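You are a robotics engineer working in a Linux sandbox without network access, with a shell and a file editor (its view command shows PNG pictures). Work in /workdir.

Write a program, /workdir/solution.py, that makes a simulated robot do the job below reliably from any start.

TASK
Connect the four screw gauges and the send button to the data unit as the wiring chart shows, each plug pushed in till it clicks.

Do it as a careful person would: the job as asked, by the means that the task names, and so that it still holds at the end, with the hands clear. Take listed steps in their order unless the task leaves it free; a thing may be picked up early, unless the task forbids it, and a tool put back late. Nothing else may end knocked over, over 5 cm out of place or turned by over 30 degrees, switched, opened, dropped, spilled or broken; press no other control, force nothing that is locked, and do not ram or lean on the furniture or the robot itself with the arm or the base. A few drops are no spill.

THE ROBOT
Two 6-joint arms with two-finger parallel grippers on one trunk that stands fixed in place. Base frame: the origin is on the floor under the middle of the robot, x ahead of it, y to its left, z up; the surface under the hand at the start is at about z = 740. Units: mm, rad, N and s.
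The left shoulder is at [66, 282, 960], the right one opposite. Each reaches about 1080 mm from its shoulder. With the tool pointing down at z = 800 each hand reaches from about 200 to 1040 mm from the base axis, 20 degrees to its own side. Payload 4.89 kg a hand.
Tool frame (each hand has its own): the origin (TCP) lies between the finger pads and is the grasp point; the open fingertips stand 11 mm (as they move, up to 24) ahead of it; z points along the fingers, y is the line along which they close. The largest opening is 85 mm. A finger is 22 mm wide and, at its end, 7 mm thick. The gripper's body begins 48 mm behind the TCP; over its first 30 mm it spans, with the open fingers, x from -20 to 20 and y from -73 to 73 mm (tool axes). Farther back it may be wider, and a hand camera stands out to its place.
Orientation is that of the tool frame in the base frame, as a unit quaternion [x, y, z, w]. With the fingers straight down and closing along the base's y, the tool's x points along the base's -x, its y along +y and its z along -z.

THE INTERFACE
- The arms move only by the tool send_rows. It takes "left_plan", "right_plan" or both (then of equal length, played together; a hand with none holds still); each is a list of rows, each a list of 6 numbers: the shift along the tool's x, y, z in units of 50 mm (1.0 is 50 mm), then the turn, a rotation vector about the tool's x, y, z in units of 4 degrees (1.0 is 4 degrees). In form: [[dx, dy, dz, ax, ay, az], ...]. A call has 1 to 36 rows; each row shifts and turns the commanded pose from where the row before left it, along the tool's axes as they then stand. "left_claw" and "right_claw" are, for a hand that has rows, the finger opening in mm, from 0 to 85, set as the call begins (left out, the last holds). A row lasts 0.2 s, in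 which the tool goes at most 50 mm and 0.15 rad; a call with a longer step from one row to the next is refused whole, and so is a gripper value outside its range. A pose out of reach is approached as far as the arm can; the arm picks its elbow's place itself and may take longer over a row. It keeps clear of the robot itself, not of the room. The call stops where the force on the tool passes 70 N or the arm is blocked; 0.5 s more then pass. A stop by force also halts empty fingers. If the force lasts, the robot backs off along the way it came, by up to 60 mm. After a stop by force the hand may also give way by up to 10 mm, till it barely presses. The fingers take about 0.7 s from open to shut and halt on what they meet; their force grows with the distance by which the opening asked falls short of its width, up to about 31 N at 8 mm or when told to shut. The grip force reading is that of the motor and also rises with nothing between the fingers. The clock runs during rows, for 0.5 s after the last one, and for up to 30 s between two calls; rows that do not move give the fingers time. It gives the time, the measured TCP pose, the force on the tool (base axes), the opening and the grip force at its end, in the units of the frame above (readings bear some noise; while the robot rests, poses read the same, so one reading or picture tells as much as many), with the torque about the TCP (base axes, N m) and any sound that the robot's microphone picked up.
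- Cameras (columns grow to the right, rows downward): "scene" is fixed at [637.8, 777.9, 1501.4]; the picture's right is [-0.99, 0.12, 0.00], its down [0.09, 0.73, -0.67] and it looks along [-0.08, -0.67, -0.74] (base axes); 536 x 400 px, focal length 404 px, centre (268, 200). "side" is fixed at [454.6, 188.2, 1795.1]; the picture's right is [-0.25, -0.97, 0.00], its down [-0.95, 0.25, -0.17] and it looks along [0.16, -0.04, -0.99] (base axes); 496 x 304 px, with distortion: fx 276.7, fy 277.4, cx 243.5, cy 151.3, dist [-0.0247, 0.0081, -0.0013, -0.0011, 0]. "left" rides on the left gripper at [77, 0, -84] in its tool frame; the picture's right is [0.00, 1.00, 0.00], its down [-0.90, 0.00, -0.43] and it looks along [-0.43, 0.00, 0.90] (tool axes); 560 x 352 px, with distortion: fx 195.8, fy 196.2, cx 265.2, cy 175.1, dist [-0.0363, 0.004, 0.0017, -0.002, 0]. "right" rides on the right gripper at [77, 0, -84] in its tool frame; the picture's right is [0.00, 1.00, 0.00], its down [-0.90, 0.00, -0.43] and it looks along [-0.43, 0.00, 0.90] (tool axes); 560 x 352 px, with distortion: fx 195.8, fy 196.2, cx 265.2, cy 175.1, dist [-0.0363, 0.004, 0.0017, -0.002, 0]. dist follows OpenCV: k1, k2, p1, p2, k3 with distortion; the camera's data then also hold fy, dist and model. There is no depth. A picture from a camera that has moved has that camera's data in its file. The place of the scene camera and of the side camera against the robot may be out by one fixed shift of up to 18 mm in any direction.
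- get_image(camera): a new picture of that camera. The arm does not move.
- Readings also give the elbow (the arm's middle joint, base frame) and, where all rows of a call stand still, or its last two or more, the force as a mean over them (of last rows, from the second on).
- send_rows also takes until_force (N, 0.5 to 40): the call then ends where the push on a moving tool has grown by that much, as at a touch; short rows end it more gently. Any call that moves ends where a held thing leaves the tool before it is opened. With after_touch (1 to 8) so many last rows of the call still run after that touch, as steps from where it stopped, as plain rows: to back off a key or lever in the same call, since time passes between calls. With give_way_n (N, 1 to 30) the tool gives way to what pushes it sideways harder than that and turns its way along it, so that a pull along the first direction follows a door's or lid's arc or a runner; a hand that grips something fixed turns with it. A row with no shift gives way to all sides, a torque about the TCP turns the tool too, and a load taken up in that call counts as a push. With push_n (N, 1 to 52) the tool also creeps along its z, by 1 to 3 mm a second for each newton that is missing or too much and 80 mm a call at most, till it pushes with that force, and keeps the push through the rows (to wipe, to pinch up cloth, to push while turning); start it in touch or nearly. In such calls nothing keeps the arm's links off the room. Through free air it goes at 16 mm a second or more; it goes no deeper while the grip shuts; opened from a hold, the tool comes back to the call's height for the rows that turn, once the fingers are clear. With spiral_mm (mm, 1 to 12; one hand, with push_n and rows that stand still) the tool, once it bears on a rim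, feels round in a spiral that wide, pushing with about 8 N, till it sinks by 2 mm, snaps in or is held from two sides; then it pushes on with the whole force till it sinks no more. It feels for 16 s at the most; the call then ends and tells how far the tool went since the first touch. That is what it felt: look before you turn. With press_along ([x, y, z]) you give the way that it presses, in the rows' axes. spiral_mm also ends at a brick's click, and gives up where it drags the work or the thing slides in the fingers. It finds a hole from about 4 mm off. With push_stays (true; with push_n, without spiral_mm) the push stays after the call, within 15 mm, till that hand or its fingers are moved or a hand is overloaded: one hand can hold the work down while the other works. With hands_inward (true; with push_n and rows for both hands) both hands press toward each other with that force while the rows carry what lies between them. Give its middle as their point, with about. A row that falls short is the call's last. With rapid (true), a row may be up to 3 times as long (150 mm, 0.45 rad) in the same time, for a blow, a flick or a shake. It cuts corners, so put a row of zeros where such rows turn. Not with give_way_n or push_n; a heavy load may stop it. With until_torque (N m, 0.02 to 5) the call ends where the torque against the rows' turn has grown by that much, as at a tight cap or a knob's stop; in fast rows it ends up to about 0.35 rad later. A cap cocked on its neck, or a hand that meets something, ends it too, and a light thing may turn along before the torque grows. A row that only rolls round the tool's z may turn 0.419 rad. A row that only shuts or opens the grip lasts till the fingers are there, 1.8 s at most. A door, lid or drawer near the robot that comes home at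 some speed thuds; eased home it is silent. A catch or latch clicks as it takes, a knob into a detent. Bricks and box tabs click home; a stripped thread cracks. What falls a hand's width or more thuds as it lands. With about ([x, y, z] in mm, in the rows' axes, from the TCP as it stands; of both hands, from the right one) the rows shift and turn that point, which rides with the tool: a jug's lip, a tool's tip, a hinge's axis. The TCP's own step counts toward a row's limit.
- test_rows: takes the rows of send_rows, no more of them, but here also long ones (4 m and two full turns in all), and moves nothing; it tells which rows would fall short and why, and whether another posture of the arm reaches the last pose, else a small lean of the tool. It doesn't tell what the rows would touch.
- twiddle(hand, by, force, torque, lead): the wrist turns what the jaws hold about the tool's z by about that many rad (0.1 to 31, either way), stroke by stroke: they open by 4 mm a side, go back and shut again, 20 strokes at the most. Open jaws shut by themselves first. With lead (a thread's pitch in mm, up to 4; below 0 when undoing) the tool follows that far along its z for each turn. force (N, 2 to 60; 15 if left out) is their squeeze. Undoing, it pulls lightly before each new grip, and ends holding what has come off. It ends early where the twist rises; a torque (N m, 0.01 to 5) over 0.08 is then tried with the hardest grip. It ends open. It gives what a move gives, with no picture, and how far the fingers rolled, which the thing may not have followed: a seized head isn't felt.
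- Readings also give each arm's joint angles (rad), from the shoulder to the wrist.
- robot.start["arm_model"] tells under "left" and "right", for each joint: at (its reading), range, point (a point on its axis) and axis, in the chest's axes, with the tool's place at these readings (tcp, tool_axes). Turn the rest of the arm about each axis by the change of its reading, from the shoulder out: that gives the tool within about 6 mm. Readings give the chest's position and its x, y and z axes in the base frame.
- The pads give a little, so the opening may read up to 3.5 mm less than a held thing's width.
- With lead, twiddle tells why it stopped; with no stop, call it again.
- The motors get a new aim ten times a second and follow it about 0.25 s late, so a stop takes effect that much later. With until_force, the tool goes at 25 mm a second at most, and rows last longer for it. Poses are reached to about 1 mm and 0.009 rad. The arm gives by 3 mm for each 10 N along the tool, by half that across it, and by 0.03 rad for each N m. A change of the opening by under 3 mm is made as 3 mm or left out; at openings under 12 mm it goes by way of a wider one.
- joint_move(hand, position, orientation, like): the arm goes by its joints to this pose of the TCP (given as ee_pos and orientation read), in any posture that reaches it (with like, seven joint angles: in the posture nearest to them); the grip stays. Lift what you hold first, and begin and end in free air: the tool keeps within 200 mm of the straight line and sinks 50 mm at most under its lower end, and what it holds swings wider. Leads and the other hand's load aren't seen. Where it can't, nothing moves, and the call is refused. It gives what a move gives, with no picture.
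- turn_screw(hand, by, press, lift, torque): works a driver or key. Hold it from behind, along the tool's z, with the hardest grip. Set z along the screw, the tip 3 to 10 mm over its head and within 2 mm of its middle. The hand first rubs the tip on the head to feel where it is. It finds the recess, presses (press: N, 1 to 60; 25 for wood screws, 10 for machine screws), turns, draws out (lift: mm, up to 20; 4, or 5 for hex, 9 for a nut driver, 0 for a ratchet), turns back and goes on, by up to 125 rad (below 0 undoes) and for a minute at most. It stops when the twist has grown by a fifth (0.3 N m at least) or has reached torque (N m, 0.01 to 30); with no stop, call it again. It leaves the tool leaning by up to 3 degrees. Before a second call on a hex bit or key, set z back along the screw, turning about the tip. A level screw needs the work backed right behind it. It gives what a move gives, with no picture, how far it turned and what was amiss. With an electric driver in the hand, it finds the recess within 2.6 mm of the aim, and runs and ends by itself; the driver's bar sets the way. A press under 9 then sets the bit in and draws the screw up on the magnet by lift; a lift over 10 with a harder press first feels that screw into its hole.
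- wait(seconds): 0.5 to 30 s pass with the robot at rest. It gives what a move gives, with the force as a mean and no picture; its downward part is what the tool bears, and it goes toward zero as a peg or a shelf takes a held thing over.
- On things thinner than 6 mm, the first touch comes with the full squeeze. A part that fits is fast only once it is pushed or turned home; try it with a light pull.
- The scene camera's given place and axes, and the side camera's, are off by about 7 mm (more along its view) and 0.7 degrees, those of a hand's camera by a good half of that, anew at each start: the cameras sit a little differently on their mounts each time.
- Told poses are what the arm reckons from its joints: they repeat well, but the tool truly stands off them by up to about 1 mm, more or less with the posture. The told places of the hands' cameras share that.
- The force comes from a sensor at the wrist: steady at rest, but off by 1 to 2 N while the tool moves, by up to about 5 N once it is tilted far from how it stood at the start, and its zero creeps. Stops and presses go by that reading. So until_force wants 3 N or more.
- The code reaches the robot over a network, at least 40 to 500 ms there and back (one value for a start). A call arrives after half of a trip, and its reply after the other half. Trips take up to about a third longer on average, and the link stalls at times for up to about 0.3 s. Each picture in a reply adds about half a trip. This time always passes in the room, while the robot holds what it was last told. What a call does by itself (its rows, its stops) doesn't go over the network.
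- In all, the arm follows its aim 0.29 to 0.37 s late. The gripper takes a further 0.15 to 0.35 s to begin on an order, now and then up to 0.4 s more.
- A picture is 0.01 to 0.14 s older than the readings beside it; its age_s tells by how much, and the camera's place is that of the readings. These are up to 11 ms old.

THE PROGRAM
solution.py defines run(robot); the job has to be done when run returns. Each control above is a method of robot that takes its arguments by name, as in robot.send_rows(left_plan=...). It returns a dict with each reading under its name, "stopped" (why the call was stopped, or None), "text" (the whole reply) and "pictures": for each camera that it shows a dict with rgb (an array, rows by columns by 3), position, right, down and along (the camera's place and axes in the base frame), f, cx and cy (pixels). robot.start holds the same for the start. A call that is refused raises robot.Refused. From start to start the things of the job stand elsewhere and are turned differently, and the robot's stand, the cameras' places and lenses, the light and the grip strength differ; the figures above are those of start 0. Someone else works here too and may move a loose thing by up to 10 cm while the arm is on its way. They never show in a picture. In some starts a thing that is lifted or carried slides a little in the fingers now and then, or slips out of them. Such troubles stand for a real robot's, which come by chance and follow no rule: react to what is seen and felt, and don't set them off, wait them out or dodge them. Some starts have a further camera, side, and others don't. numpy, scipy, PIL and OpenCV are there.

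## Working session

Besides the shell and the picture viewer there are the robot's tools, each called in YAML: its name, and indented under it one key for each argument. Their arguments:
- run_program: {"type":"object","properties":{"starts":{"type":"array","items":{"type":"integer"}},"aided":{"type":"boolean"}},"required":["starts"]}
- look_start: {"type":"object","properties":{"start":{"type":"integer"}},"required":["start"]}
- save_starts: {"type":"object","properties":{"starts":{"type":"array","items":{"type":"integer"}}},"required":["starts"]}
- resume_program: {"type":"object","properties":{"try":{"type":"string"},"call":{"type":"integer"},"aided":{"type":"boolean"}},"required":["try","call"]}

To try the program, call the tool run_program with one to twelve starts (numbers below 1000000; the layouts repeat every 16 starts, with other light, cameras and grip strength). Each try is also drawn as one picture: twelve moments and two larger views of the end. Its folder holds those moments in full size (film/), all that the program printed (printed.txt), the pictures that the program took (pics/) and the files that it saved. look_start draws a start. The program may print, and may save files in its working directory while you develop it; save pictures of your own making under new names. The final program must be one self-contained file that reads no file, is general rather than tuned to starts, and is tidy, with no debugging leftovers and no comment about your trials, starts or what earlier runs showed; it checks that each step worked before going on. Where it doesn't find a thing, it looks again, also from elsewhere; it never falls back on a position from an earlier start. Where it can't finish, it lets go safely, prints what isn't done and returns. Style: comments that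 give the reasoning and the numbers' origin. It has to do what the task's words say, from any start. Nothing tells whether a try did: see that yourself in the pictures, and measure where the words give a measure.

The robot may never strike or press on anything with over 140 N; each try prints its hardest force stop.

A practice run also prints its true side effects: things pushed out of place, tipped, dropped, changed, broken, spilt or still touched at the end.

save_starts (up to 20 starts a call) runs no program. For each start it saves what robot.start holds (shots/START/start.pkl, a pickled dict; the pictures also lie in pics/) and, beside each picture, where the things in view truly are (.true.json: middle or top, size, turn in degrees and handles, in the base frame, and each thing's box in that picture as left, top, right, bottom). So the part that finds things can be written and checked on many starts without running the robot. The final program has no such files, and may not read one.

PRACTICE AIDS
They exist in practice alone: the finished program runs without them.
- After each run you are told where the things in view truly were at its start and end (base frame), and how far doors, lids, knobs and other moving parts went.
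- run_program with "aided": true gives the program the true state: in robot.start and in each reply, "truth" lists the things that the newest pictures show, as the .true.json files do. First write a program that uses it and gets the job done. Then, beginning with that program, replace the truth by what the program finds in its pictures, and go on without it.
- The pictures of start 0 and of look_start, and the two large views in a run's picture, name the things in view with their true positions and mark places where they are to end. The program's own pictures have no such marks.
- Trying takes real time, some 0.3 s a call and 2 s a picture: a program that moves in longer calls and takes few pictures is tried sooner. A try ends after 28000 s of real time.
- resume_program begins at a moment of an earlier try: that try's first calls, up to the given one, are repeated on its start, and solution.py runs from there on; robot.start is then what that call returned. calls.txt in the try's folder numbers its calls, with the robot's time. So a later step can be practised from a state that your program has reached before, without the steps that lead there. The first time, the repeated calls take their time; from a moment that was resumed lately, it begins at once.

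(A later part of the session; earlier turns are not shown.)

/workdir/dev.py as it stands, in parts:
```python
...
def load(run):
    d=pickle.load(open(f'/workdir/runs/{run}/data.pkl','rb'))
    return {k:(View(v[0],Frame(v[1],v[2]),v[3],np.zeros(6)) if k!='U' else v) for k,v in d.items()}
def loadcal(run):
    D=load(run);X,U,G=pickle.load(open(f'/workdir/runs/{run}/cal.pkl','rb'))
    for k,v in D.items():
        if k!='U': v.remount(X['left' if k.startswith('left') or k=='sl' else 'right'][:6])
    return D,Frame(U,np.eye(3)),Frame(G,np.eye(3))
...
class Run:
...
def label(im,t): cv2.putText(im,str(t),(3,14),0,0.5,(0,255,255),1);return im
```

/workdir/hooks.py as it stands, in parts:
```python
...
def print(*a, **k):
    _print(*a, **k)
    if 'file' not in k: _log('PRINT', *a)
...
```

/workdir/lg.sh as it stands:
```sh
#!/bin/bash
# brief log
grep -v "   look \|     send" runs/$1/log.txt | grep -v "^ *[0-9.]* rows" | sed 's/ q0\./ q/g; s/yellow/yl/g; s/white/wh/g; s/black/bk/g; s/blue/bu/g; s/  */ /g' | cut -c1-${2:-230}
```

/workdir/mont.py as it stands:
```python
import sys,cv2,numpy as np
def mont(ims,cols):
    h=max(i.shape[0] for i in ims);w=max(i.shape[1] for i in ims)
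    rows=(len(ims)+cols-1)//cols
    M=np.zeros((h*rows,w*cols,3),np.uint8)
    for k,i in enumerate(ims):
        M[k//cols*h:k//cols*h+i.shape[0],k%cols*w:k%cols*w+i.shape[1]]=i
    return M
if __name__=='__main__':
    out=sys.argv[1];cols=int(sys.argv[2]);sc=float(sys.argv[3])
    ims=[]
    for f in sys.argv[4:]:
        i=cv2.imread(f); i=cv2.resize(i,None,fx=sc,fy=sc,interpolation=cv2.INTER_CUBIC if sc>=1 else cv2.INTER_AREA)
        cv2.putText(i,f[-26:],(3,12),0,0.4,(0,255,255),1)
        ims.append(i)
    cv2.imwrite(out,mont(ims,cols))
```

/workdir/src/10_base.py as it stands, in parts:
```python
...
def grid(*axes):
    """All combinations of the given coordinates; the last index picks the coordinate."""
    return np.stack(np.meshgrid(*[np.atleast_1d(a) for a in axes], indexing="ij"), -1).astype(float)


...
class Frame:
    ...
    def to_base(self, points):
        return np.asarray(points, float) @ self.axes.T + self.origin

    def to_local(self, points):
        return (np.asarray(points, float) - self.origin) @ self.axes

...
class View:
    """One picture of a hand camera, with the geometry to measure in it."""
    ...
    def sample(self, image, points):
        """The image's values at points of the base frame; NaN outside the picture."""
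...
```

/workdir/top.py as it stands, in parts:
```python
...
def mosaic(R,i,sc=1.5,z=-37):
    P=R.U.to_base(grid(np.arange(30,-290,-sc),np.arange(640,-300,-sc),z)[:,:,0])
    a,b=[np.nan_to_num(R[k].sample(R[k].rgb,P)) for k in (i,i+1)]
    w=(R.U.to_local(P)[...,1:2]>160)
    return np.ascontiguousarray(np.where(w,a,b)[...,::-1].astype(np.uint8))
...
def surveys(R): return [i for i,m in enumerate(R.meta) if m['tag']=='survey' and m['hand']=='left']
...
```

```bash
cd /workdir && cat src/70_job.py
```

```text
# ---------------------------------------------------------------------------
# The job
# ---------------------------------------------------------------------------
GOOD_SIGHT = 0.55            # plugs overlap their outline by 0.65 to 0.95, cords and shadows by under 0.5
HOVER = 55.0                 # from this far above a grasp the plug shows clear of the fingers
PUSH_N = 20.0                # a plug clicks at about 15 N and slides in the fingers at about 33 N
CORD_N = 6.0                 # a seated plug comes out at about 8 N
# A plug jams if it is over 5 degrees off the socket's axis, so steps of 4 cannot miss it.
ROCKING = (-4, 4, -8, 8, -12, 12, -16)
# Hand tilts (yaw, pitch, roll) and distances for measuring the sockets.
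MEASURING_VIEWS = ((0, 55, 0, 260), (35, 25, 0, 240), (0, 15, 0, 220), (-35, 25, 0, 240),
                   (0, 35, -30, 220), (0, 35, 30, 220), (0, 40, 0, 190))
# Shifts of a viewpoint for looking again from elsewhere.
ELSEWHERE = np.array([[0, 0, 0], [-30, 110, 20], [-30, -110, 20], [-80, 0, 50]], float)
OWN_ROW = {"left": "gauges", "right": "unit"}


def from_somewhere(look):
    """The result of look(shift) from the first viewpoint where it works."""
    for shift in ELSEWHERE[:-1]:
        try:
            return look(shift)
        except Trouble as trouble:
            print(f"Looking again, as {trouble}.")
    return look(ELSEWHERE[-1])


class Link:
    """One plug's place in the wiring, and how far it has got."""

    def __init__(self, colour, row, index, socket):
        self.colour, self.row, self.index, self.socket = colour, row, index, socket
        self.home = False
        self.out = None          # mm short of home, while the plug hangs in the socket
        self.tries = 0

    @property
    def empty(self):
        return not self.home and self.out is None

    def __str__(self):
        return f"{self.colour} plug into socket {self.index + 1} from the left of the {self.row}"


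class Job:
    def __init__(self, robot):
        self.arms = Arms(robot)
        self.rows, self.links, self.fixtures = {}, [], []
        self.loose = []

    # ----- getting to know the bench -----

    def locate_unit(self, shift):
        self.arms.move({"right": [Frame(shift + [480, -60, 1050], tool_axes(0, 30))],
                        "left": [Frame(shift + [500, 450, 1050], tool_axes(0, 30))]})
        score, self.rows["unit"] = find_unit(self.arms.look("right"))
        if score < 0.72:
            raise Trouble("the data unit was not found")

    def locate_gauges(self, shift):
        unit = self.rows["unit"]
        pose = aim_camera(unit.to_base([0, 350, 0]), 260, tool_axes(unit.yaw, 40), 18)
        self.arms.move({"left": [shifted(pose, shift)], "right": [shifted(self.lookout("right"), shift)]})
        score, self.rows["gauges"] = find_gauges(self.arms.look("left"), unit)
        if score < 0.7:
            raise Trouble("the gauges were not found")

    def measuring_look(self, shift, yaw, pitch, roll, distance):
        """One picture of each hand's own row of sockets; both hands tilt alike, so they keep apart."""
        paths = {}
        for hand, aside, extra in (("left", 20, 20), ("right", -10, 0)):
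            row = self.rows[OWN_ROW[hand]]
            pose = aim_camera(row.to_base([0, aside, 0]), distance + extra, tool_axes(row.yaw + yaw, pitch, roll), 18)
            paths[hand] = [shifted(pose, shift / 3)]
        self.arms.move(paths)
        return {hand: self.arms.look(hand) for hand in HANDS}

    def measure_rows(self, shift):
        looks = [self.measuring_look(shift, *tilt) for tilt in MEASURING_VIEWS]
        for hand, name in OWN_ROW.items():
            self.arms.mount[hand], rows = calibrate([look[hand] for look in looks], self.rows)
            self.rows[name] = rows[name]
        return looks[-1]

    def read_wiring(self, shift, close):
        unit = self.rows["unit"]
        if shift.any():
            close = self.measuring_look(shift, *MEASURING_VIEWS[-1])
        self.arms.move({"right": [Frame(unit.to_base(shift + [-110, -50, 330]), tool_axes(unit.yaw, 58))],
                        "left": [shifted(self.lookout("left"), shift)]})
        view = self.arms.look("right")
        score, chart = find_chart(view, unit)
        if score < 0.8:
            raise Trouble("the wiring chart was not found")
        wiring = read_chart(view, chart, gauge_labels(close["left"], self.rows["gauges"]),
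                            unit_labels(close["right"], unit))
        self.links = [Link(colour, name, index, shifted(self.rows[name], self.rows[name].axes @ ROW_SOCKETS[name][index]))
                      for colour, name, index in wiring]

    def locate_button(self, shift):
        self.arms.move({hand: [shifted(self.lookout(hand), shift)] for hand in HANDS})
        view, unit = self.arms.look("right"), self.rows["unit"]
        self.fixtures = fixture_boxes(self.rows) + [find_button(view, colour_maps(view, unit), unit)]

    def prepare(self):
        from_somewhere(self.locate_unit)
        from_somewhere(self.locate_gauges)
        close = from_somewhere(self.measure_rows)
        from_somewhere(lambda shift: self.read_wiring(shift, close))
        from_somewhere(self.locate_button)

    @property
    def bench(self):
        return np.mean([row.origin[2] for row in self.rows.values()]) - SOCKET_HEIGHT

    def fixed(self, links=None):
        """All that the hand must not touch: the fixtures and the plugs in these (or the filled) sockets."""
        links = [link for link in self.links if not link.empty] if links is None else links
        return self.fixtures + [box for link in links for box in plug_boxes(seated(link.socket, link.out or 0))]

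    def lookout(self, hand):
        """From here a hand's camera sees its half of the bench, from the sockets to the front edge."""
        row = self.rows[OWN_ROW[hand]]
        return Frame(row.to_base([-100, 40 if hand == "left" else -50, 190]), tool_axes(row.yaw))

    def survey(self, shift):
        """Check the plugs in the sockets and find the loose ones."""
        self.arms.move({hand: [shifted(self.lookout(hand), shift)] for hand in HANDS}, dict.fromkeys(HANDS, 85))
        unit = self.rows["unit"]
        views = {hand: self.arms.look(hand) for hand in HANDS}
        maps = {hand: colour_maps(view, unit) for hand, view in views.items()}
        for hand, link in itertools.product(HANDS, self.links):
            if link.tries and link.row == OWN_ROW[hand] and not shift.any():
                self.check_socket(views[hand], maps[hand], link)
        wanted = [link.colour for link in self.links if link.empty]
        found = [plug for hand, view in views.items()
                 for plug in find_plugs(view, without_boxes(view, maps[hand], self.fixed()), unit, set(wanted))]
        self.loose = []
        # The two views overlap; of two sightings of a plug, the nearer and clearer one counts.
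        for plug in sorted(found, key=lambda p: p.distance / 1000 - p.quality):
            same = [p for p in self.loose if p.colour == plug.colour]
            if (plug.quality > GOOD_SIGHT and len(same) < wanted.count(plug.colour)
                    and all(np.linalg.norm(p.frame.origin - plug.frame.origin) > 15 for p in same)):
                self.loose.append(plug)

    def check_socket(self, view, maps, link):
        """A plug jumps its last 5 mm as it clicks, so one that has not clicked shows that far out."""
        out, quality = fit_seated_plug(view, maps, link.colour, link.socket)
        if quality > GOOD_SIGHT and out < 14:
            link.home = out < 3
            link.out = None if link.home else out
        elif quality < 0.42 or not link.home:
            link.home, link.out = False, None
        return out, quality

    # ----- choosing the next step -----

    def others(self, plug):
        return [other.frame for other in self.loose if other is not plug]

    def graspable(self, plug, fixed):
        return can_grasp(plug.frame, fixed, self.others(plug))

    def link_for(self, plug):
        """A lead's ends keep their sides: the one farther left goes to the socket farther left."""
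        links = sorted((link for link in self.links if link.colour == plug.colour and link.empty),
                       key=lambda link: link.socket.origin[1])
        ends = sorted((p for p in self.loose if p.colour == plug.colour), key=lambda p: p.frame.origin[1])
        if len(ends) == len(links):
            return links[ends.index(plug)]
        return links[-1] if plug.frame.axes[1, 0] > 0 else links[0]

    def hand_for(self, poses):
        """The hand on whose side the last pose lies, if it reaches all the poses, else the other."""
        middle = np.mean([row.origin[1] for row in self.rows.values()])
        for hand in HANDS if poses[-1].origin[1] > middle else HANDS[::-1]:
            if all(within_reach(hand, pose) for pose in poses):
                return hand
        raise Trouble("neither hand reaches the plug and its socket")

    def from_face(self, plug):
        return -self.rows["unit"].to_local(plug.frame.origin)[0]

    def buries(self, plug):
        """Whether this plug, once in its socket, would keep the hand from a loose one below it."""
        fixed = self.fixed([self.link_for(plug)])
        return any(drag_pose(other, self.rows["unit"], fixed) is None for other in self.others(plug))

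    def try_drag(self, plugs, blocked):
        """Slide the first of these plugs that can be slid, best to where no later plug will be in the way."""
        unit = self.rows["unit"]
        for plug in plugs:
            waiting = [other.frame for other in blocked if other is not plug]
            for fixed, margin in ((self.fixed(self.links), 8), (self.fixed(), 5)):
                shift = drag_shift(plug.frame, unit, fixed, self.others(plug), waiting, margin)
                if shift is not None and drag_pose(plug.frame, unit, self.fixed()):
                    self.drag(plug, shift)
                    return True
        return False

    def step(self):
        for link in self.links:
            if link.out is not None:
                return self.push_again(link)
        blocked = [plug for plug in self.loose if not self.graspable(plug, self.fixed())]
        if self.try_drag(sorted(blocked, key=self.from_face, reverse=True), blocked):
            return None
        ready = sorted((plug for plug in self.loose if plug not in blocked),
                       key=lambda p: self.from_face(p) + 40 * self.link_for(p).tries + 300 * self.buries(p))
        if not ready:
            raise Lost("no plug shows that can be taken")
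        return self.connect(ready[0], self.link_for(ready[0]))

    # ----- handling plugs -----

    def approach(self, hand, pose, opening, sides):
        """Take one hand above a pose, and the other well aside from all the given y."""
        other = HANDS[hand == "left"]
        rest = self.lookout(other)
        y = max(rest.origin[1], max(sides) + 400) if other == "left" else min(rest.origin[1], min(sides) - 400)
        parked = Frame([min(rest.origin[0], 600), y, rest.origin[2] + 30], rest.axes)
        self.arms.move({hand: [shifted(pose, HOVER * UP)], other: [parked]}, {hand: opening})

    def look_closely(self, hand, plug):
        """Measure the plug anew from just above it; it may have been moved in the meantime."""
        view = self.arms.look(hand)
        maps = without_boxes(view, colour_maps(view, self.rows["unit"]), self.fixed())
        fresh = fit_lying_plug(view, maps, plug.colour, plug.frame.origin, self.bench, [plug.frame.yaw])
        if fresh.quality < GOOD_SIGHT or np.linalg.norm(fresh.frame.origin - plug.frame.origin) > 10:
            raise Trouble(f"the {plug.colour} plug is not where it was seen")
        plug.frame, plug.quality = fresh.frame, fresh.quality

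    def drag(self, plug, shift):
        """Slide a plug under the shut fingertips, which grip it better than the bench does."""
        unit = self.rows["unit"]
        pose = drag_pose(plug.frame, unit, self.fixed())
        hand = self.hand_for([pose])
        self.approach(hand, pose, 0, [pose.origin[1]])
        self.look_closely(hand, plug)
        pose = drag_pose(plug.frame, unit, self.fixed()) or pose
        self.arms.move({hand: [shifted(pose, 12 * UP)]})
        try:
            if not self.arms.feel(hand, [shifted(pose, -4 * UP)], 4, step=1.0):
                raise Trouble(f"the fingers missed the {plug.colour} plug")
            # 2 mm deeper press with about 6 N. Going 8 mm too far leaves any cord pushed along well aside.
            start = shifted(self.arms.tool(hand), -2 * UP)
            beyond = shifted(start, shift * (1 + 8 / np.linalg.norm(shift)))
            self.arms.move({hand: [start, beyond, shifted(start, shift)]}, step=3.0)
        finally:
            self.arms.move({hand: [shifted(self.arms.tool(hand), HOVER * UP)]})

    def close_on_plug(self, hand):
        self.arms.grip(hand, 0)
        return self.holds_plug(hand)

    def holds_plug(self, hand):
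        """A plug alone reads 16 mm; with a cord beside it, or askew, it reads more."""
        return abs(self.arms.opening(hand) - PLUG_WIDTH) < 1.2

    def pick(self, hand, plug):
        """Grip the plug; returns the tool's pose in the plug's frame."""
        self.arms.move({hand: [shifted(grasp_pose(plug.frame), 24 * UP)]})
        for tips in (LOW_TIPS, HIGH_TIPS):
            pose = grasp_pose(plug.frame, tips)
            if self.arms.feel(hand, [pose], 4, step=2.0):
                if tips + self.arms.tool(hand).origin[2] - pose.origin[2] > HIGH_TIPS + 2:
                    raise Trouble(f"the fingers met something on top of the {plug.colour} plug")
                self.arms.move({hand: [shifted(self.arms.tool(hand), 1.2 * UP)]})
            if self.close_on_plug(hand):
                return plug.frame.relative(self.arms.tool(hand))
            self.arms.grip(hand, GRASP_OPENING)
        raise Trouble(f"the fingers did not close on the {plug.colour} plug alone")

    def carry(self, hand, hold, path):
        """Take the held plug through these poses of it, without pulling on a cord."""
        stopped = self.arms.feel(hand, [frame.carrying(hold) for frame in path], CORD_N, step=5.0)
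        if not self.holds_plug(hand):
            raise Trouble("the plug slipped out of the fingers")
        if stopped:
            raise Trouble("the plug or its cord met something on the way")

    def held(self, hand, hold):
        """Where the plug in this hand is."""
        return self.arms.tool(hand).carrying(hold.relative(Frame(np.zeros(3), np.eye(3))))

    def push(self, hand, link, rows, **how):
        along = self.arms.tool(hand).axes.T @ link.socket.axes[:, 0]
        self.arms.send(**{hand + "_plan": [STILL] * rows}, push_n=PUSH_N, press_along=along.tolist(), **how)
        return self.arms.clicked

    def push_and_rock(self, hand, hold, link):
        """Push the plug straight in; if it sticks, rock it about its pin under the push. True on the click."""
        if self.push(hand, link, 10):
            return True
        start = self.held(hand, hold)
        pin = np.array([PLUG_HALF[0] + PIN[link.colour] - 3, 0, 0])
        fixed = self.fixed([other for other in self.links if not other.empty and other is not link])
        for angle in ROCKING:
            axes = start.axes @ turn("y", angle)
            tool = Frame(self.held(hand, hold).to_base(pin) - axes @ pin, axes).carrying(hold)
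            if self.holds_plug(hand) and clearance(shifted(tool, 5 * axes[:, 0]), PLUG_WIDTH, fixed) > 1:
                self.arms.move({hand: [tool]})
                if self.arms.clicked or self.push(hand, link, 4):
                    return True
        return False

    def insert(self, hand, hold, link):
        """The socket's funnel takes the pin from 2.5 mm off; from farther it has to be felt for."""
        before = seated(link.socket, PIN[link.colour] + 4).carrying(hold)
        self.arms.feel(hand, [before], CORD_N, step=5.0)
        link.home = self.push_and_rock(hand, hold, link)
        if not link.home and self.holds_plug(hand):
            self.arms.move({hand: [shifted(self.arms.tool(hand), -15 * link.socket.axes[:, 0]), before]}, step=5.0)
            link.home = self.push(hand, link, 3, spiral_mm=7) or self.push_and_rock(hand, hold, link)
        if not link.home:
            self.arms.move({hand: [shifted(self.arms.tool(hand), -25 * link.socket.axes[:, 0])]}, step=5.0)
            raise Trouble(f"the {link.colour} plug did not click")

    def put_down(self, hand, hold, plug):
        """Lay the held plug on the nearest place where it can be taken up afresh."""
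        here, unit = self.held(hand, hold), self.rows["unit"]
        for back in range(0, 150, 10):
            spot = lying(*(here.origin - back * unit.axes[:, 0])[:2], here.yaw, self.bench)
            if can_grasp(spot, self.fixed(), self.others(plug), margin=8):
                path = [shifted(spot, (here.origin[2] - spot.origin[2]) * UP), shifted(spot, UP)]
                self.arms.feel(hand, [frame.carrying(hold) for frame in path], CORD_N, step=4.0)
                return

    def let_go(self, hand):
        self.arms.grip(hand, GRASP_OPENING)
        tool = self.arms.tool(hand)
        self.arms.move({hand: [shifted(tool, -HOVER * tool.axes[:, 2])]}, step=20.0)

    def connect(self, plug, link):
        link.tries += 1
        hand = self.hand_for([grasp_pose(plug.frame), grasp_pose(seated(link.socket))])
        self.approach(hand, grasp_pose(plug.frame), GRASP_OPENING, [plug.frame.origin[1], link.socket.origin[1]])
        self.look_closely(hand, plug)
        hold = None
        try:
            hold = self.pick(hand, plug)
            # The plug passes just over the seated ones, and rises a little toward its cord to keep that slack.
            above = shifted(seated(link.socket, 40), 30 * UP)
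            lifted = Frame(plug.frame.to_base([-15, 0, above.origin[2] - plug.frame.origin[2]]), plug.frame.axes)
            self.carry(hand, hold, [lifted, above])
            self.insert(hand, hold, link)
        finally:
            if hold and not link.home and self.holds_plug(hand):
                self.put_down(hand, hold, plug)
            self.let_go(hand)

    def push_again(self, link):
        """Take hold of a plug that hangs in its socket and push it home."""
        link.tries += 1
        plug = Plug(link.colour, seated(link.socket, link.out))
        pose = grasp_pose(plug.frame)
        hand = self.hand_for([pose])
        self.approach(hand, pose, GRASP_OPENING + 4, [pose.origin[1]])
        hold = plug.frame.relative(pose)
        try:
            if self.arms.feel(hand, [pose], 4, step=3.0) or not self.close_on_plug(hand):
                raise Trouble(f"the fingers did not get round the {link.colour} plug")
            link.home, link.out = self.push_and_rock(hand, hold, link), None
            if not link.home:
                self.arms.move({hand: [shifted(self.arms.tool(hand), -30 * link.socket.axes[:, 0])]}, step=5.0)
                self.put_down(hand, hold, plug)
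        finally:
            self.let_go(hand)

    def work(self):
        self.prepare()
        lost = 0
        for _ in range(ROUNDS):
            self.survey(ELSEWHERE[lost % len(ELSEWHERE)])
            if all(link.home for link in self.links):
                return
            try:
                self.step()
                lost = 0
            except Trouble as trouble:
                print(f"Trying again, as {trouble}.")
                lost = lost + 1 if isinstance(trouble, Lost) else 0
                if lost > len(ELSEWHERE):
                    raise


ROUNDS = 30


class Lost(Trouble):
    """Nothing to work on was seen."""


def run(robot):
    job = Job(robot)
    try:
        job.work()
    except (Trouble, robot.Refused) as trouble:
        print("Stopped:", trouble)
    for link in job.links:
        if not link.home:
            print("Not done:", link)
```

```bash
cd /workdir && cat hooks.py dev.py show.py top.py
```

```text
# ===== DEV HOOKS =====
import pickle as _pk, time as _time
np.set_printoptions(precision=1, suppress=True, linewidth=250)
_LOG = open('log.txt', 'w')
_VIEWS = []
_G = {}
def _log(*a):
    print('%6.1f' % _G['job'].arms.state['t'] if 'job' in _G else '', *a, file=_LOG, flush=True)
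_print = print
def print(*a, **k):
    _print(*a, **k)
    if 'file' not in k: _log('PRINT', *a)
def _true(state, colour):
    t = state.get('truth') or []
    if isinstance(t, dict): t = t.get('things', [])
    return [x for x in t if x['name'] == colour + ' plug']
def _wrap(cls, name, before=None, after=None):
    f = getattr(cls, name)
    def g(self, *a, **k):
        if before: before(self, *a, **k)
        r = f(self, *a, **k)
        if after: after(self, r, *a, **k)
        return r
    setattr(cls, name, g)
def _look(self, hand):
    rep = self.robot.get_image(camera=hand); p = rep['pictures'][hand]
    v = View(p, self.tool(hand), self.opening(hand), self.mount[hand])
    q = dict(p); q['rgb'] = cv2.imencode('.png', np.asarray(p['rgb']))[1]
    _VIEWS.append(dict(hand=hand, pic=q, origin=v.tool.origin, axes=v.tool.axes, opening=v.opening, t=self.state['t'],
                       tag=_G.get('tag'), truth=rep.get('truth'), home=[l.home for l in _G['job'].links]))
    _G['last'] = rep
    _log('   look', len(_VIEWS) - 1, hand, _G.get('tag'))
    return v
Arms.look = _look
def _sent(self, r, **k):
    hands = [h for h in HANDS if h + '_plan' in k]
    if r or self.state.get('heard') or len(hands) == 1:
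        h = hands[0]
        _log('     send', h, len(k[h + '_plan']), {a: b for a, b in k.items() if 'plan' not in a and a != 'press_along'}, self.tool(h).origin,
             'F', np.array(self.state[h + '_wrist_force']), 'w %.1f' % self.opening(h), 'g', self.state[h + '_gripper_force'],
             ('HEARD ' + str(self.state.get('heard'))) if self.state.get('heard') else '', (r or '')[:110],
             [l for l in self.state['text'].split('\n') if 'went since' in l] or '')
_wrap(Arms, 'send', after=_sent)
def _tag(t):
    def f(self, *a, **k):
        _G['job'] = self; _G['tag'] = t
    return f
def _P(p): return '%s(%.0f,%.0f,%.0f q%.2f)' % (p.colour, *_G['job'].rows['unit'].to_local(p.frame.origin)[:2], p.frame.yaw, p.quality)
_wrap(Job, '__init__', after=lambda self, r, *a: _tag('prep')(self))
_wrap(Job, 'prepare', after=lambda self, r: _log('rows', [(n, f.origin, round(f.yaw, 2)) for n, f in self.rows.items()], 'mount', [m[:3] for m in self.arms.mount.values()],
      'button', self.rows['unit'].to_local(self.fixtures[-1].frame.origin), [(l.colour, l.row[0], l.index) for l in self.links]))
_wrap(Job, 'survey', before=_tag('survey'), after=lambda self, r, *a: _log('SURVEY', ' '.join(_P(p) for p in self.loose), '||', ' '.join(_G.pop('hm', []))))
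_wrap(Job, 'check_socket', after=lambda self, r, v, m, l: _G.setdefault('hm', []).append('%s%s:%.1f/%.0f%s' % (l.colour[:3], l.row[0], r[0], r[1] * 100, '' if l.home else '!')))
_wrap(Job, 'drag', before=lambda self, p, s: _log('DRAG', _P(p), s))
_wrap(Job, 'connect', before=lambda self, p, l: _log('CONNECT', _P(p), l.row, l.index, l.socket.origin))
def _err(self, p):
    T = _true(_G['last'], p.colour)
    if not T: return ''
    c = p.frame.to_base([0 if p.colour == 'black' else -2, 0, 0])
    t = min(T, key=lambda t: np.linalg.norm(t['centre'] - c))
    return 'err %s tilt %s' % (c - t['centre'], t.get('tilt'))
_wrap(Job, 'look_closely', before=_tag('hover'), after=lambda self, r, h, p: _log('   close', _P(p), _err(self, p)))
def _held(self, hand, hold, link):
    _G['tag'] = 'held'; self.arms.look(hand)
    p = Plug(link.colour, self.held(hand, hold)); _log('   held', _err(self, p))
_wrap(Job, 'insert', before=_held)
_wrap(Job, 'push_again', before=lambda self, l: _log('PUSH AGAIN', l, l.out))
_wrap(Job, 'put_down', before=lambda self, *a: _log('PUT DOWN'))
_wrap(Job, 'push', after=lambda self, r, *a, **k: _G.__setitem__('pushes', _G.get('pushes', 0) + 1))
_wrap(Job, 'drag', before=lambda self, *a: _G.__setitem__('drags', _G.get('drags', 0) + 1))
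_run = run
def run(robot):
    try:
        _run(robot)
    finally:
        j = _G['job']
        _pk.dump(dict(views=_VIEWS, mount=j.arms.mount, rows={n: (f.origin, f.axes) for n, f in j.rows.items()},
                      button=j.fixtures[-1].frame.origin if j.fixtures else None,
                      links=[(l.colour, l.row, l.index) for l in j.links]), open('views.pkl', 'wb'))
        _print('t', j.arms.state['t'], 'pics', len(_VIEWS), 'pushes', _G.get('pushes'), 'drags', _G.get('drags'), 'tries', [l.tries for l in j.links], 'cpu %.0f' % _time.process_time())
import glob,json,pickle,cv2,time,sys,numpy as np
np.set_printoptions(precision=2,suppress=True,linewidth=200)
for _f in sorted(glob.glob('/workdir/src/*.py')): exec(compile(open(_f).read(),_f,'exec'))
from mont import mont
def startview(i,h):
    s=pickle.load(open(f'/workdir/shots/{i}/start.pkl','rb'))
    return View(s['pictures'][h],Frame(s[h+'_ee_pos'],Rotation.from_quat(s[h+'_orientation']).as_matrix()),s[h+'_gripper_width'],np.zeros(6))
def bgr(v): return np.ascontiguousarray(v.rgb[...,::-1].astype(np.uint8))
def dots(im,uv,c=(0,0,255),r=1):
    for u in np.reshape(uv,(-1,2)): cv2.circle(im,tuple(np.round(u*16).astype(int)),int(r*16),c,-1,cv2.LINE_AA,4)
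def load(run):
    d=pickle.load(open(f'/workdir/runs/{run}/data.pkl','rb'))
    return {k:(View(v[0],Frame(v[1],v[2]),v[3],np.zeros(6)) if k!='U' else v) for k,v in d.items()}
def loadcal(run):
    D=load(run);X,U,G=pickle.load(open(f'/workdir/runs/{run}/cal.pkl','rb'))
    for k,v in D.items():
        if k!='U': v.remount(X['left' if k.startswith('left') or k=='sl' else 'right'][:6])
    return D,Frame(U,np.eye(3)),Frame(G,np.eye(3))
def truth(i):
    th={}
    for f in glob.glob(f'/workdir/shots/{i%16}/pics/*.true.json'):
        for t in json.load(open(f))['things']:
            if 'plug' in t['name']: th[tuple(t['centre'])]=t['name'].split()[0]
    return th
class Run:
    def __init__(s,run):
        d=pickle.load(open(f'/workdir/runs/{run}/views.pkl','rb'));s.d=d
        s.rows={n:Frame(*f) for n,f in d['rows'].items()};s.U=s.rows['unit'];s.meta=d['views']
        s.bench=np.mean([r.origin[2] for r in s.rows.values()])-45
        s.links=[Link(c,n,i,Frame(s.rows[n].to_base(ROW_SOCKETS[n][i]),s.rows[n].axes)) for c,n,i in d['links']]
    def __getitem__(s,i):
        m=s.meta[i];p=dict(m['pic']);p['rgb']=cv2.imdecode(p['rgb'],1)
        return View(p,Frame(m['origin'],m['axes']),m['opening'],s.d['mount'][m['hand']])
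    def true(s,i,colour):
        t=s.meta[i]['truth'] or []
        if isinstance(t,dict): t=t['things']
        return [x for x in t if x['name']==colour+' plug']
def big(im,k=2): return cv2.resize(im,None,fx=k,fy=k,interpolation=cv2.INTER_CUBIC)
def label(im,t): cv2.putText(im,str(t),(3,14),0,0.5,(0,255,255),1);return im
from dev import *
R=Run(sys.argv[1]);cols=int(sys.argv[2]);k=float(sys.argv[3])
cv2.imwrite('v/a.png',mont([label(big(bgr(R[int(i)])[:290],k),f"{i} {R.meta[int(i)]['hand']} {R.meta[int(i)]['tag']} {R.meta[int(i)]['t']}") for i in sys.argv[4:]],cols))
from dev import *
def mosaic(R,i,sc=1.5,z=-37):
    P=R.U.to_base(grid(np.arange(30,-290,-sc),np.arange(640,-300,-sc),z)[:,:,0])
    a,b=[np.nan_to_num(R[k].sample(R[k].rgb,P)) for k in (i,i+1)]
    w=(R.U.to_local(P)[...,1:2]>160)
    return np.ascontiguousarray(np.where(w,a,b)[...,::-1].astype(np.uint8))
def topx(R,P,sc=1.5):
    L=R.U.to_local(P);return np.stack([(640-L[...,1])/sc,(30-L[...,0])/sc],-1)
def surveys(R): return [i for i,m in enumerate(R.meta) if m['tag']=='survey' and m['hand']=='left']
if __name__=='__main__':
    ims=[]
    for r in sys.argv[1:]:
        r,_,t0=r.partition(':');R=Run(r)
        ims+=[label(mosaic(R,i),f"{r} #{i} t={R.meta[i]['t']}") for i in surveys(R) if R.meta[i]['t']>=float(t0 or 0)]
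    cv2.imwrite('v/a.png',mont(ims,3))
```

```bash
cd /workdir && python3 - <<'E'
from top import *
ims=[]
for k in range(6):
    R=Run(f'014_start{k}');S=surveys(R)
    ims+=[label(mosaic(R,S[0]),f'{k} first'),label(mosaic(R,S[-1]),f'{k} last')]
cv2.imwrite('v/a.png',mont(ims,2))
E
ls runs/014_start0 runs/014_start0/film; ./lg.sh 014_start0 200 | head -60
```

```text
runs/014_start0:
calls.txt
film
film.png
log.txt
pics
printed.txt
solution.py
views.pkl

runs/014_start0/film:
00_0s.png
01_22s.png
02_39s.png
03_63s.png
04_91s.png
05_122s.png
06_154s.png
07_199s.png
08_252s.png
09_314s.png
10_376s.png
11_456s.png
 34.6 SURVEY yl(-216,369,88 q93) yl(-235,-20,-93 q92) red(-171,-28,-91 q89) red(-160,481,89 q90) bu(-77,-44,-88 q87) bu(-79,485,89 q87) bk(-125,-143,84 q84) wh(-59,338,92 q76) wh(-24,-70,-80 q71) || 
 34.6 DRAG wh(-59,338,92 q76) [-36. 8.1 0. ]
 38.7 close wh(-60,339,93 q79) err [ 1.5 -0.9 0.2] tilt 90
 52.2 SURVEY yl(-216,369,88 q92) yl(-235,-20,-93 q93) red(-171,-28,-91 q89) red(-160,481,89 q89) bu(-82,483,76 q89) bu(-77,-44,-89 q87) bk(-125,-144,84 q83) wh(-89,346,93 q76) wh(-24,-59,-80 q71) || 
 52.2 DRAG wh(-24,-59,-80 q71) [-54.1 -63.9 0. ]
 57.1 close wh(-25,-58,-81 q76) err [0.7 0.3 0.2] tilt 90
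 73.9 SURVEY yl(-216,369,88 q93) yl(-235,-20,-93 q93) red(-171,-28,-91 q89) red(-160,481,89 q90) bu(-82,483,76 q89) bk(-125,-144,84 q85) bu(-76,-45,-86 q84) wh(-65,-106,-87 q78) wh(-83,303,91 q77) || 
 73.9 DRAG wh(-65,-106,-87 q78) [-12. 0. 0.]
 79.8 close wh(-64,-104,-87 q75) err [ 3.8 -0.4 -2.8] tilt 79
 91.4 SURVEY yl(-216,369,88 q92) yl(-235,-20,-93 q92) red(-171,-28,-91 q89) red(-160,481,89 q90) bu(-82,483,76 q89) bu(-76,-44,-87 q86) bk(-125,-144,85 q85) wh(-77,-115,-98 q77) wh(-82,294,92 q77) || 
 91.4 DRAG wh(-77,-115,-98 q77) [-24. 16. 0.]
 95.9 close wh(-77,-113,-99 q76) err [ 2.7 -0.5 -2.8] tilt 80
 106.5 PRINT Trying again, as a move was stopped: stopped in row 16 (right hand): the force on the tool passed its limit at 70 N (the readings are from after the stop); the commanded pose is now the m
 108.3 SURVEY yl(-216,369,88 q92) yl(-235,-20,-93 q92) red(-171,-28,-91 q89) red(-160,481,89 q90) bu(-81,492,73 q90) bk(-126,-144,87 q82) wh(-110,-106,-113 q78) wh(-82,294,99 q78) bu(-81,-30,-101 q70)
 108.3 DRAG bu(-81,-30,-101 q70) [-24. 16. 0.]
 112.7 close bu(-81,-30,-100 q78) err [-0.3 0.1 0.2] tilt 90
 125.3 SURVEY yl(-236,-20,-93 q92) yl(-216,369,88 q92) red(-171,-28,-91 q89) red(-160,481,89 q90) bu(-82,-29,-96 q87) bu(-81,493,73 q89) bk(-126,-144,87 q81) wh(-82,295,102 q80) wh(-114,-102,-102 q78)
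 125.3 CONNECT bu(-81,493,73 q89) gauges 1 [709.4 359.2 785.4]
 131.0 close bu(-82,494,74 q92) err [-1. -1.2 0.2] tilt 90
 145.8 held err [-1.9 -0. 0.2] tilt 90
 156.8 SURVEY yl(-236,-20,-93 q92) yl(-216,369,88 q92) red(-171,-28,-91 q89) red(-161,481,89 q90) bu(-82,-29,-96 q87) bk(-127,-144,87 q83) wh(-114,-102,-102 q78) wh(-82,295,102 q79) || blug:0.3/84
 156.8 CONNECT bu(-82,-29,-96 q87) unit 3 [709.3 -49.3 785. ]
 162.9 close bu(-82,-30,-97 q93) err [-0.5 0.1 0.2] tilt 90
 176.2 held err [-4.2 -0.3 -1.6] tilt 90
 187.9 SURVEY yl(-216,369,88 q92) yl(-236,-20,-93 q92) red(-171,-28,-91 q89) red(-160,481,89 q90) bk(-126,-143,87 q81) wh(-116,-100,-86 q79) wh(-86,303,77 q73) || blug:0.3/86 bluu:-0.0/86
 187.9 CONNECT wh(-86,303,77 q73) gauges 3 [709.4 219.2 785.4]
 193.6 close wh(-86,306,78 q85) err [ 0.1 -0.1 0.2] tilt 90
 206.7 PUT DOWN
 214.7 PRINT Trying again, as the plug or its cord met something on the way.
 216.7 SURVEY yl(-216,369,88 q92) yl(-235,-20,-93 q92) red(-171,-28,-91 q89) red(-160,481,89 q90) wh(-103,-139,-84 q78) bk(-125,-144,84 q72) wh(-39,255,43 q72) || blug:1.1/82 whig:-41.8/3! bluu:0.0/87
 216.7 DRAG bk(-125,-144,84 q72) [-18. 0. 0.]
 220.8 close bk(-126,-143,86 q69) err [-0.8 -1.5 0.2] tilt 90
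 233.0 SURVEY yl(-216,369,88 q93) yl(-235,-20,-93 q93) red(-171,-28,-91 q89) red(-161,481,89 q90) bk(-140,-144,90 q84) wh(-103,-139,-85 q80) wh(-39,254,42 q70) || blug:1.7/81 whig:-45.2/0! bluu:0.3/87
 233.0 CONNECT wh(-39,254,42 q70) gauges 3 [709.4 219.2 785.4]
 237.8 close wh(-41,257,47 q85) err [-0.4 -0.4 0.2] tilt 90
 249.2 held err [-0.2 0.4 0.2] tilt 90
 260.9 SURVEY yl(-235,-20,-93 q93) yl(-216,369,88 q92) red(-171,-28,-91 q89) red(-160,481,89 q90) bk(-140,-144,90 q84) wh(-105,-119,-77 q80) || blug:1.5/80 whig:0.1/73 bluu:0.2/86
 260.9 CONNECT wh(-105,-119,-77 q80) unit 2 [709.4 -5.3 785. ]
 266.7 close wh(-106,-120,-79 q86) err [ 0.3 -1.2 0.2] tilt 90
 281.4 held err [ 1.8 -0. -0. ] tilt 90
 292.5 SURVEY yl(-236,-20,-93 q92) yl(-216,369,87 q92) red(-171,-29,-91 q89) red(-161,481,89 q90) bk(-141,-144,91 q83) || blug:1.6/83 whig:-0.0/80 whiu:0.5/82 bluu:0.6/85
 292.5 CONNECT bk(-141,-144,91 q83) unit 4 [709.2 -93.3 785. ]
 298.4 close bk(-141,-146,90 q85) err [-1.9 -3.3 0.2] tilt 90
 314.2 held err [-4.1 0.1 -0.3] tilt 90
 325.8 SURVEY yl(-236,-20,-93 q92) yl(-216,369,88 q92) red(-171,-28,-91 q89) red(-160,481,89 q90) || blug:1.5/81 whig:0.4/75 whiu:0.6/82 bluu:0.5/85 blau:-2.0/66
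 325.8 CONNECT red(-160,481,89 q90) gauges 0 [709.4 429.2 785.4]
 330.9 close red(-160,481,89 q94) err [-0.3 -2.1 0.2] tilt 90
 345.2 held err [-1.7 0.3 -0.1] tilt 90
 356.3 SURVEY yl(-236,-20,-93 q93) yl(-216,369,88 q92) red(-171,4,-90 q90) || redg:-0.9/89 blug:1.4/80 whig:-0.3/73 whiu:0.3/82 bluu:0.6/85 blau:-1.2/69
 356.3 CONNECT red(-171,4,-90 q90) unit 1 [709.5 38.7 785. ]
 361.3 close red(-171,4,-91 q93) err [-0.3 -0.5 0.2] tilt 90
 376.1 held err [-0.5 0. -0.3] tilt 90
 387.2 SURVEY yl(-216,369,88 q92) yl(-236,-20,-93 q92) || redg:-0.6/89 blug:1.9/80 whig:0.3/74 redu:0.7/88 whiu:0.4/81 bluu:0.6/86 blau:-1.2/67
 387.2 CONNECT yl(-216,369,88 q92) gauges 2 [709.4 289.2 785.4]
 391.8 close yl(-216,368,87 q93) err [-0.5 -2.6 0.2] tilt 90
 409.6 held err [-1.3 -0. 0.2] tilt 90
 421.2 SURVEY yl(-229,8,-108 q92) || redg:-0.7/89 blug:1.5/82 yelg:-0.1/85 whig:0.2/76 redu:0.5/87 whiu:-0.1/82 bluu:0.3/86 blau:-1.0/68
 421.2 CONNECT yl(-229,8,-108 q92) unit 0 [709.5 82.7 785. ]
 426.2 close yl(-229,7,-107 q94) err [0.1 0.3 0.2] tilt 90
 444.4 held err [-0.4 -0.5 0.2] tilt 90
```

View /workdir/v/a.png

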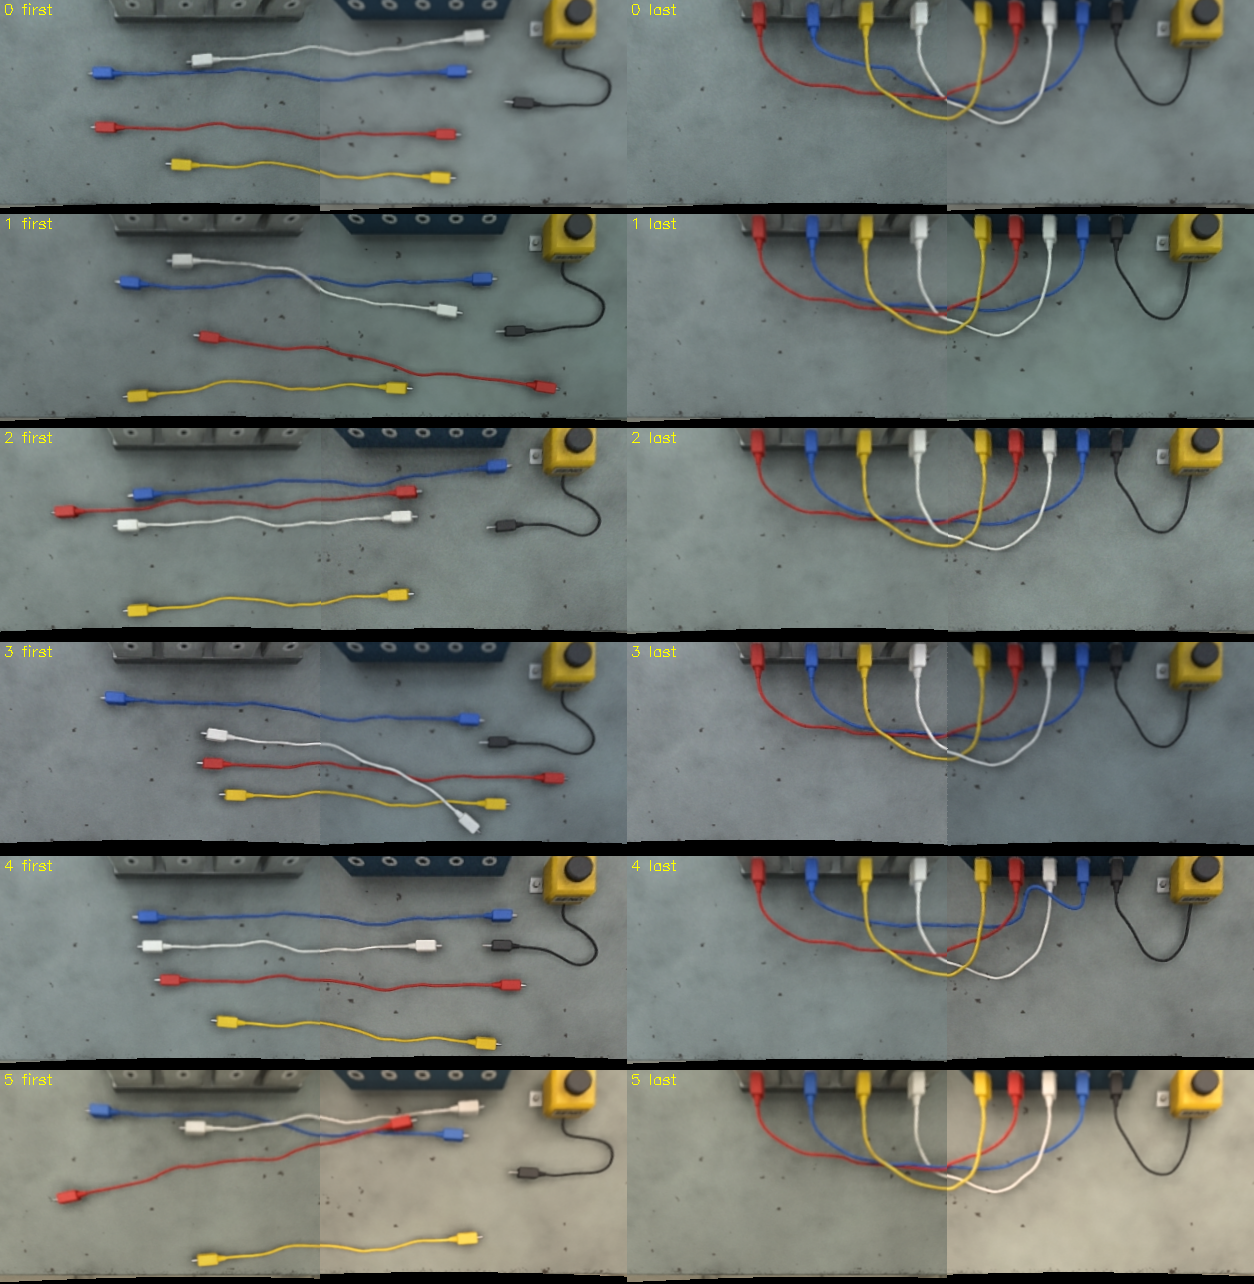

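```bash
cd /workdir && ls runs | tail -40 | tr '\n' ' '; ls shots/6 shots/6/pics; python3 - <<'E'
from dev import *
import os
ims=[]
for k in range(6,16):
    r=[d for d in os.listdir('runs') if d.endswith(f'_start{k}') and os.path.exists(f'runs/{d}/cal.pkl')]
    print(k,r)
    if not r: continue
    D,U,G=loadcal(r[0])
    sc=1.5
    P=U.to_base(grid(np.arange(30,-290,-sc),np.arange(640,-300,-sc),-37)[:,:,0])
    a,b=[np.nan_to_num(D[k].sample(D[k].rgb,P)) for k in ('sl','sr')]
    w=(U.to_local(P)[...,1:2]>160)
    ims.append(label(np.ascontiguousarray(np.where(w,a,b)[...,::-1].astype(np.uint8)),k))
cv2.imwrite('v/a.png',mont(ims,2))
E
```

```text
002_start0 003_start0 004_start0 005_start0 006_start0 007_start0 008_start0 009_start0 009_start13 009_start15 009_start5 010_start0 011_start0 012_start0 013_start0 014_start0 014_start1 014_start2 014_start3 014_start4 014_start5 shots/6:
pics
start.pkl

shots/6/pics:
000_left.json
000_left.png
000_left.true.json
000_right.json
000_right.png
000_right.true.json
000_scene.json
000_scene.png
000_scene.true.json
000_side.json
000_side.png
000_side.true.json
6 []
7 []
8 []
9 []
10 []
11 []
12 []
13 ['009_start13']
14 []
15 ['009_start15']
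```

View /workdir/v/a.png

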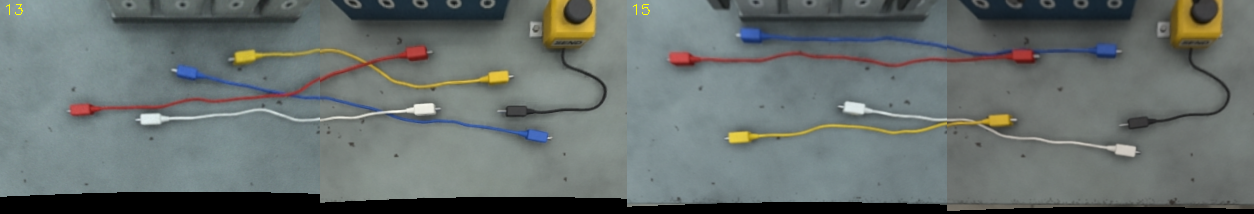

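```bash
cd /workdir && python3 - <<'E'
from dev import *
ims=[]
for k in range(6,16):
    s=pickle.load(open(f'shots/{k}/start.pkl','rb'))
    v=View(s['pictures']['scene'],None,85,np.zeros(6))
    P=grid(np.arange(960,400,-1.8),np.arange(700,-400,-1.8),748)[:,:,0]
    ims.append(label(np.ascontiguousarray(np.nan_to_num(v.sample(v.rgb,P))[...,::-1].astype(np.uint8)),k))
cv2.imwrite('v/a.png',mont(ims,2))
E
```

```text
(no output)
```

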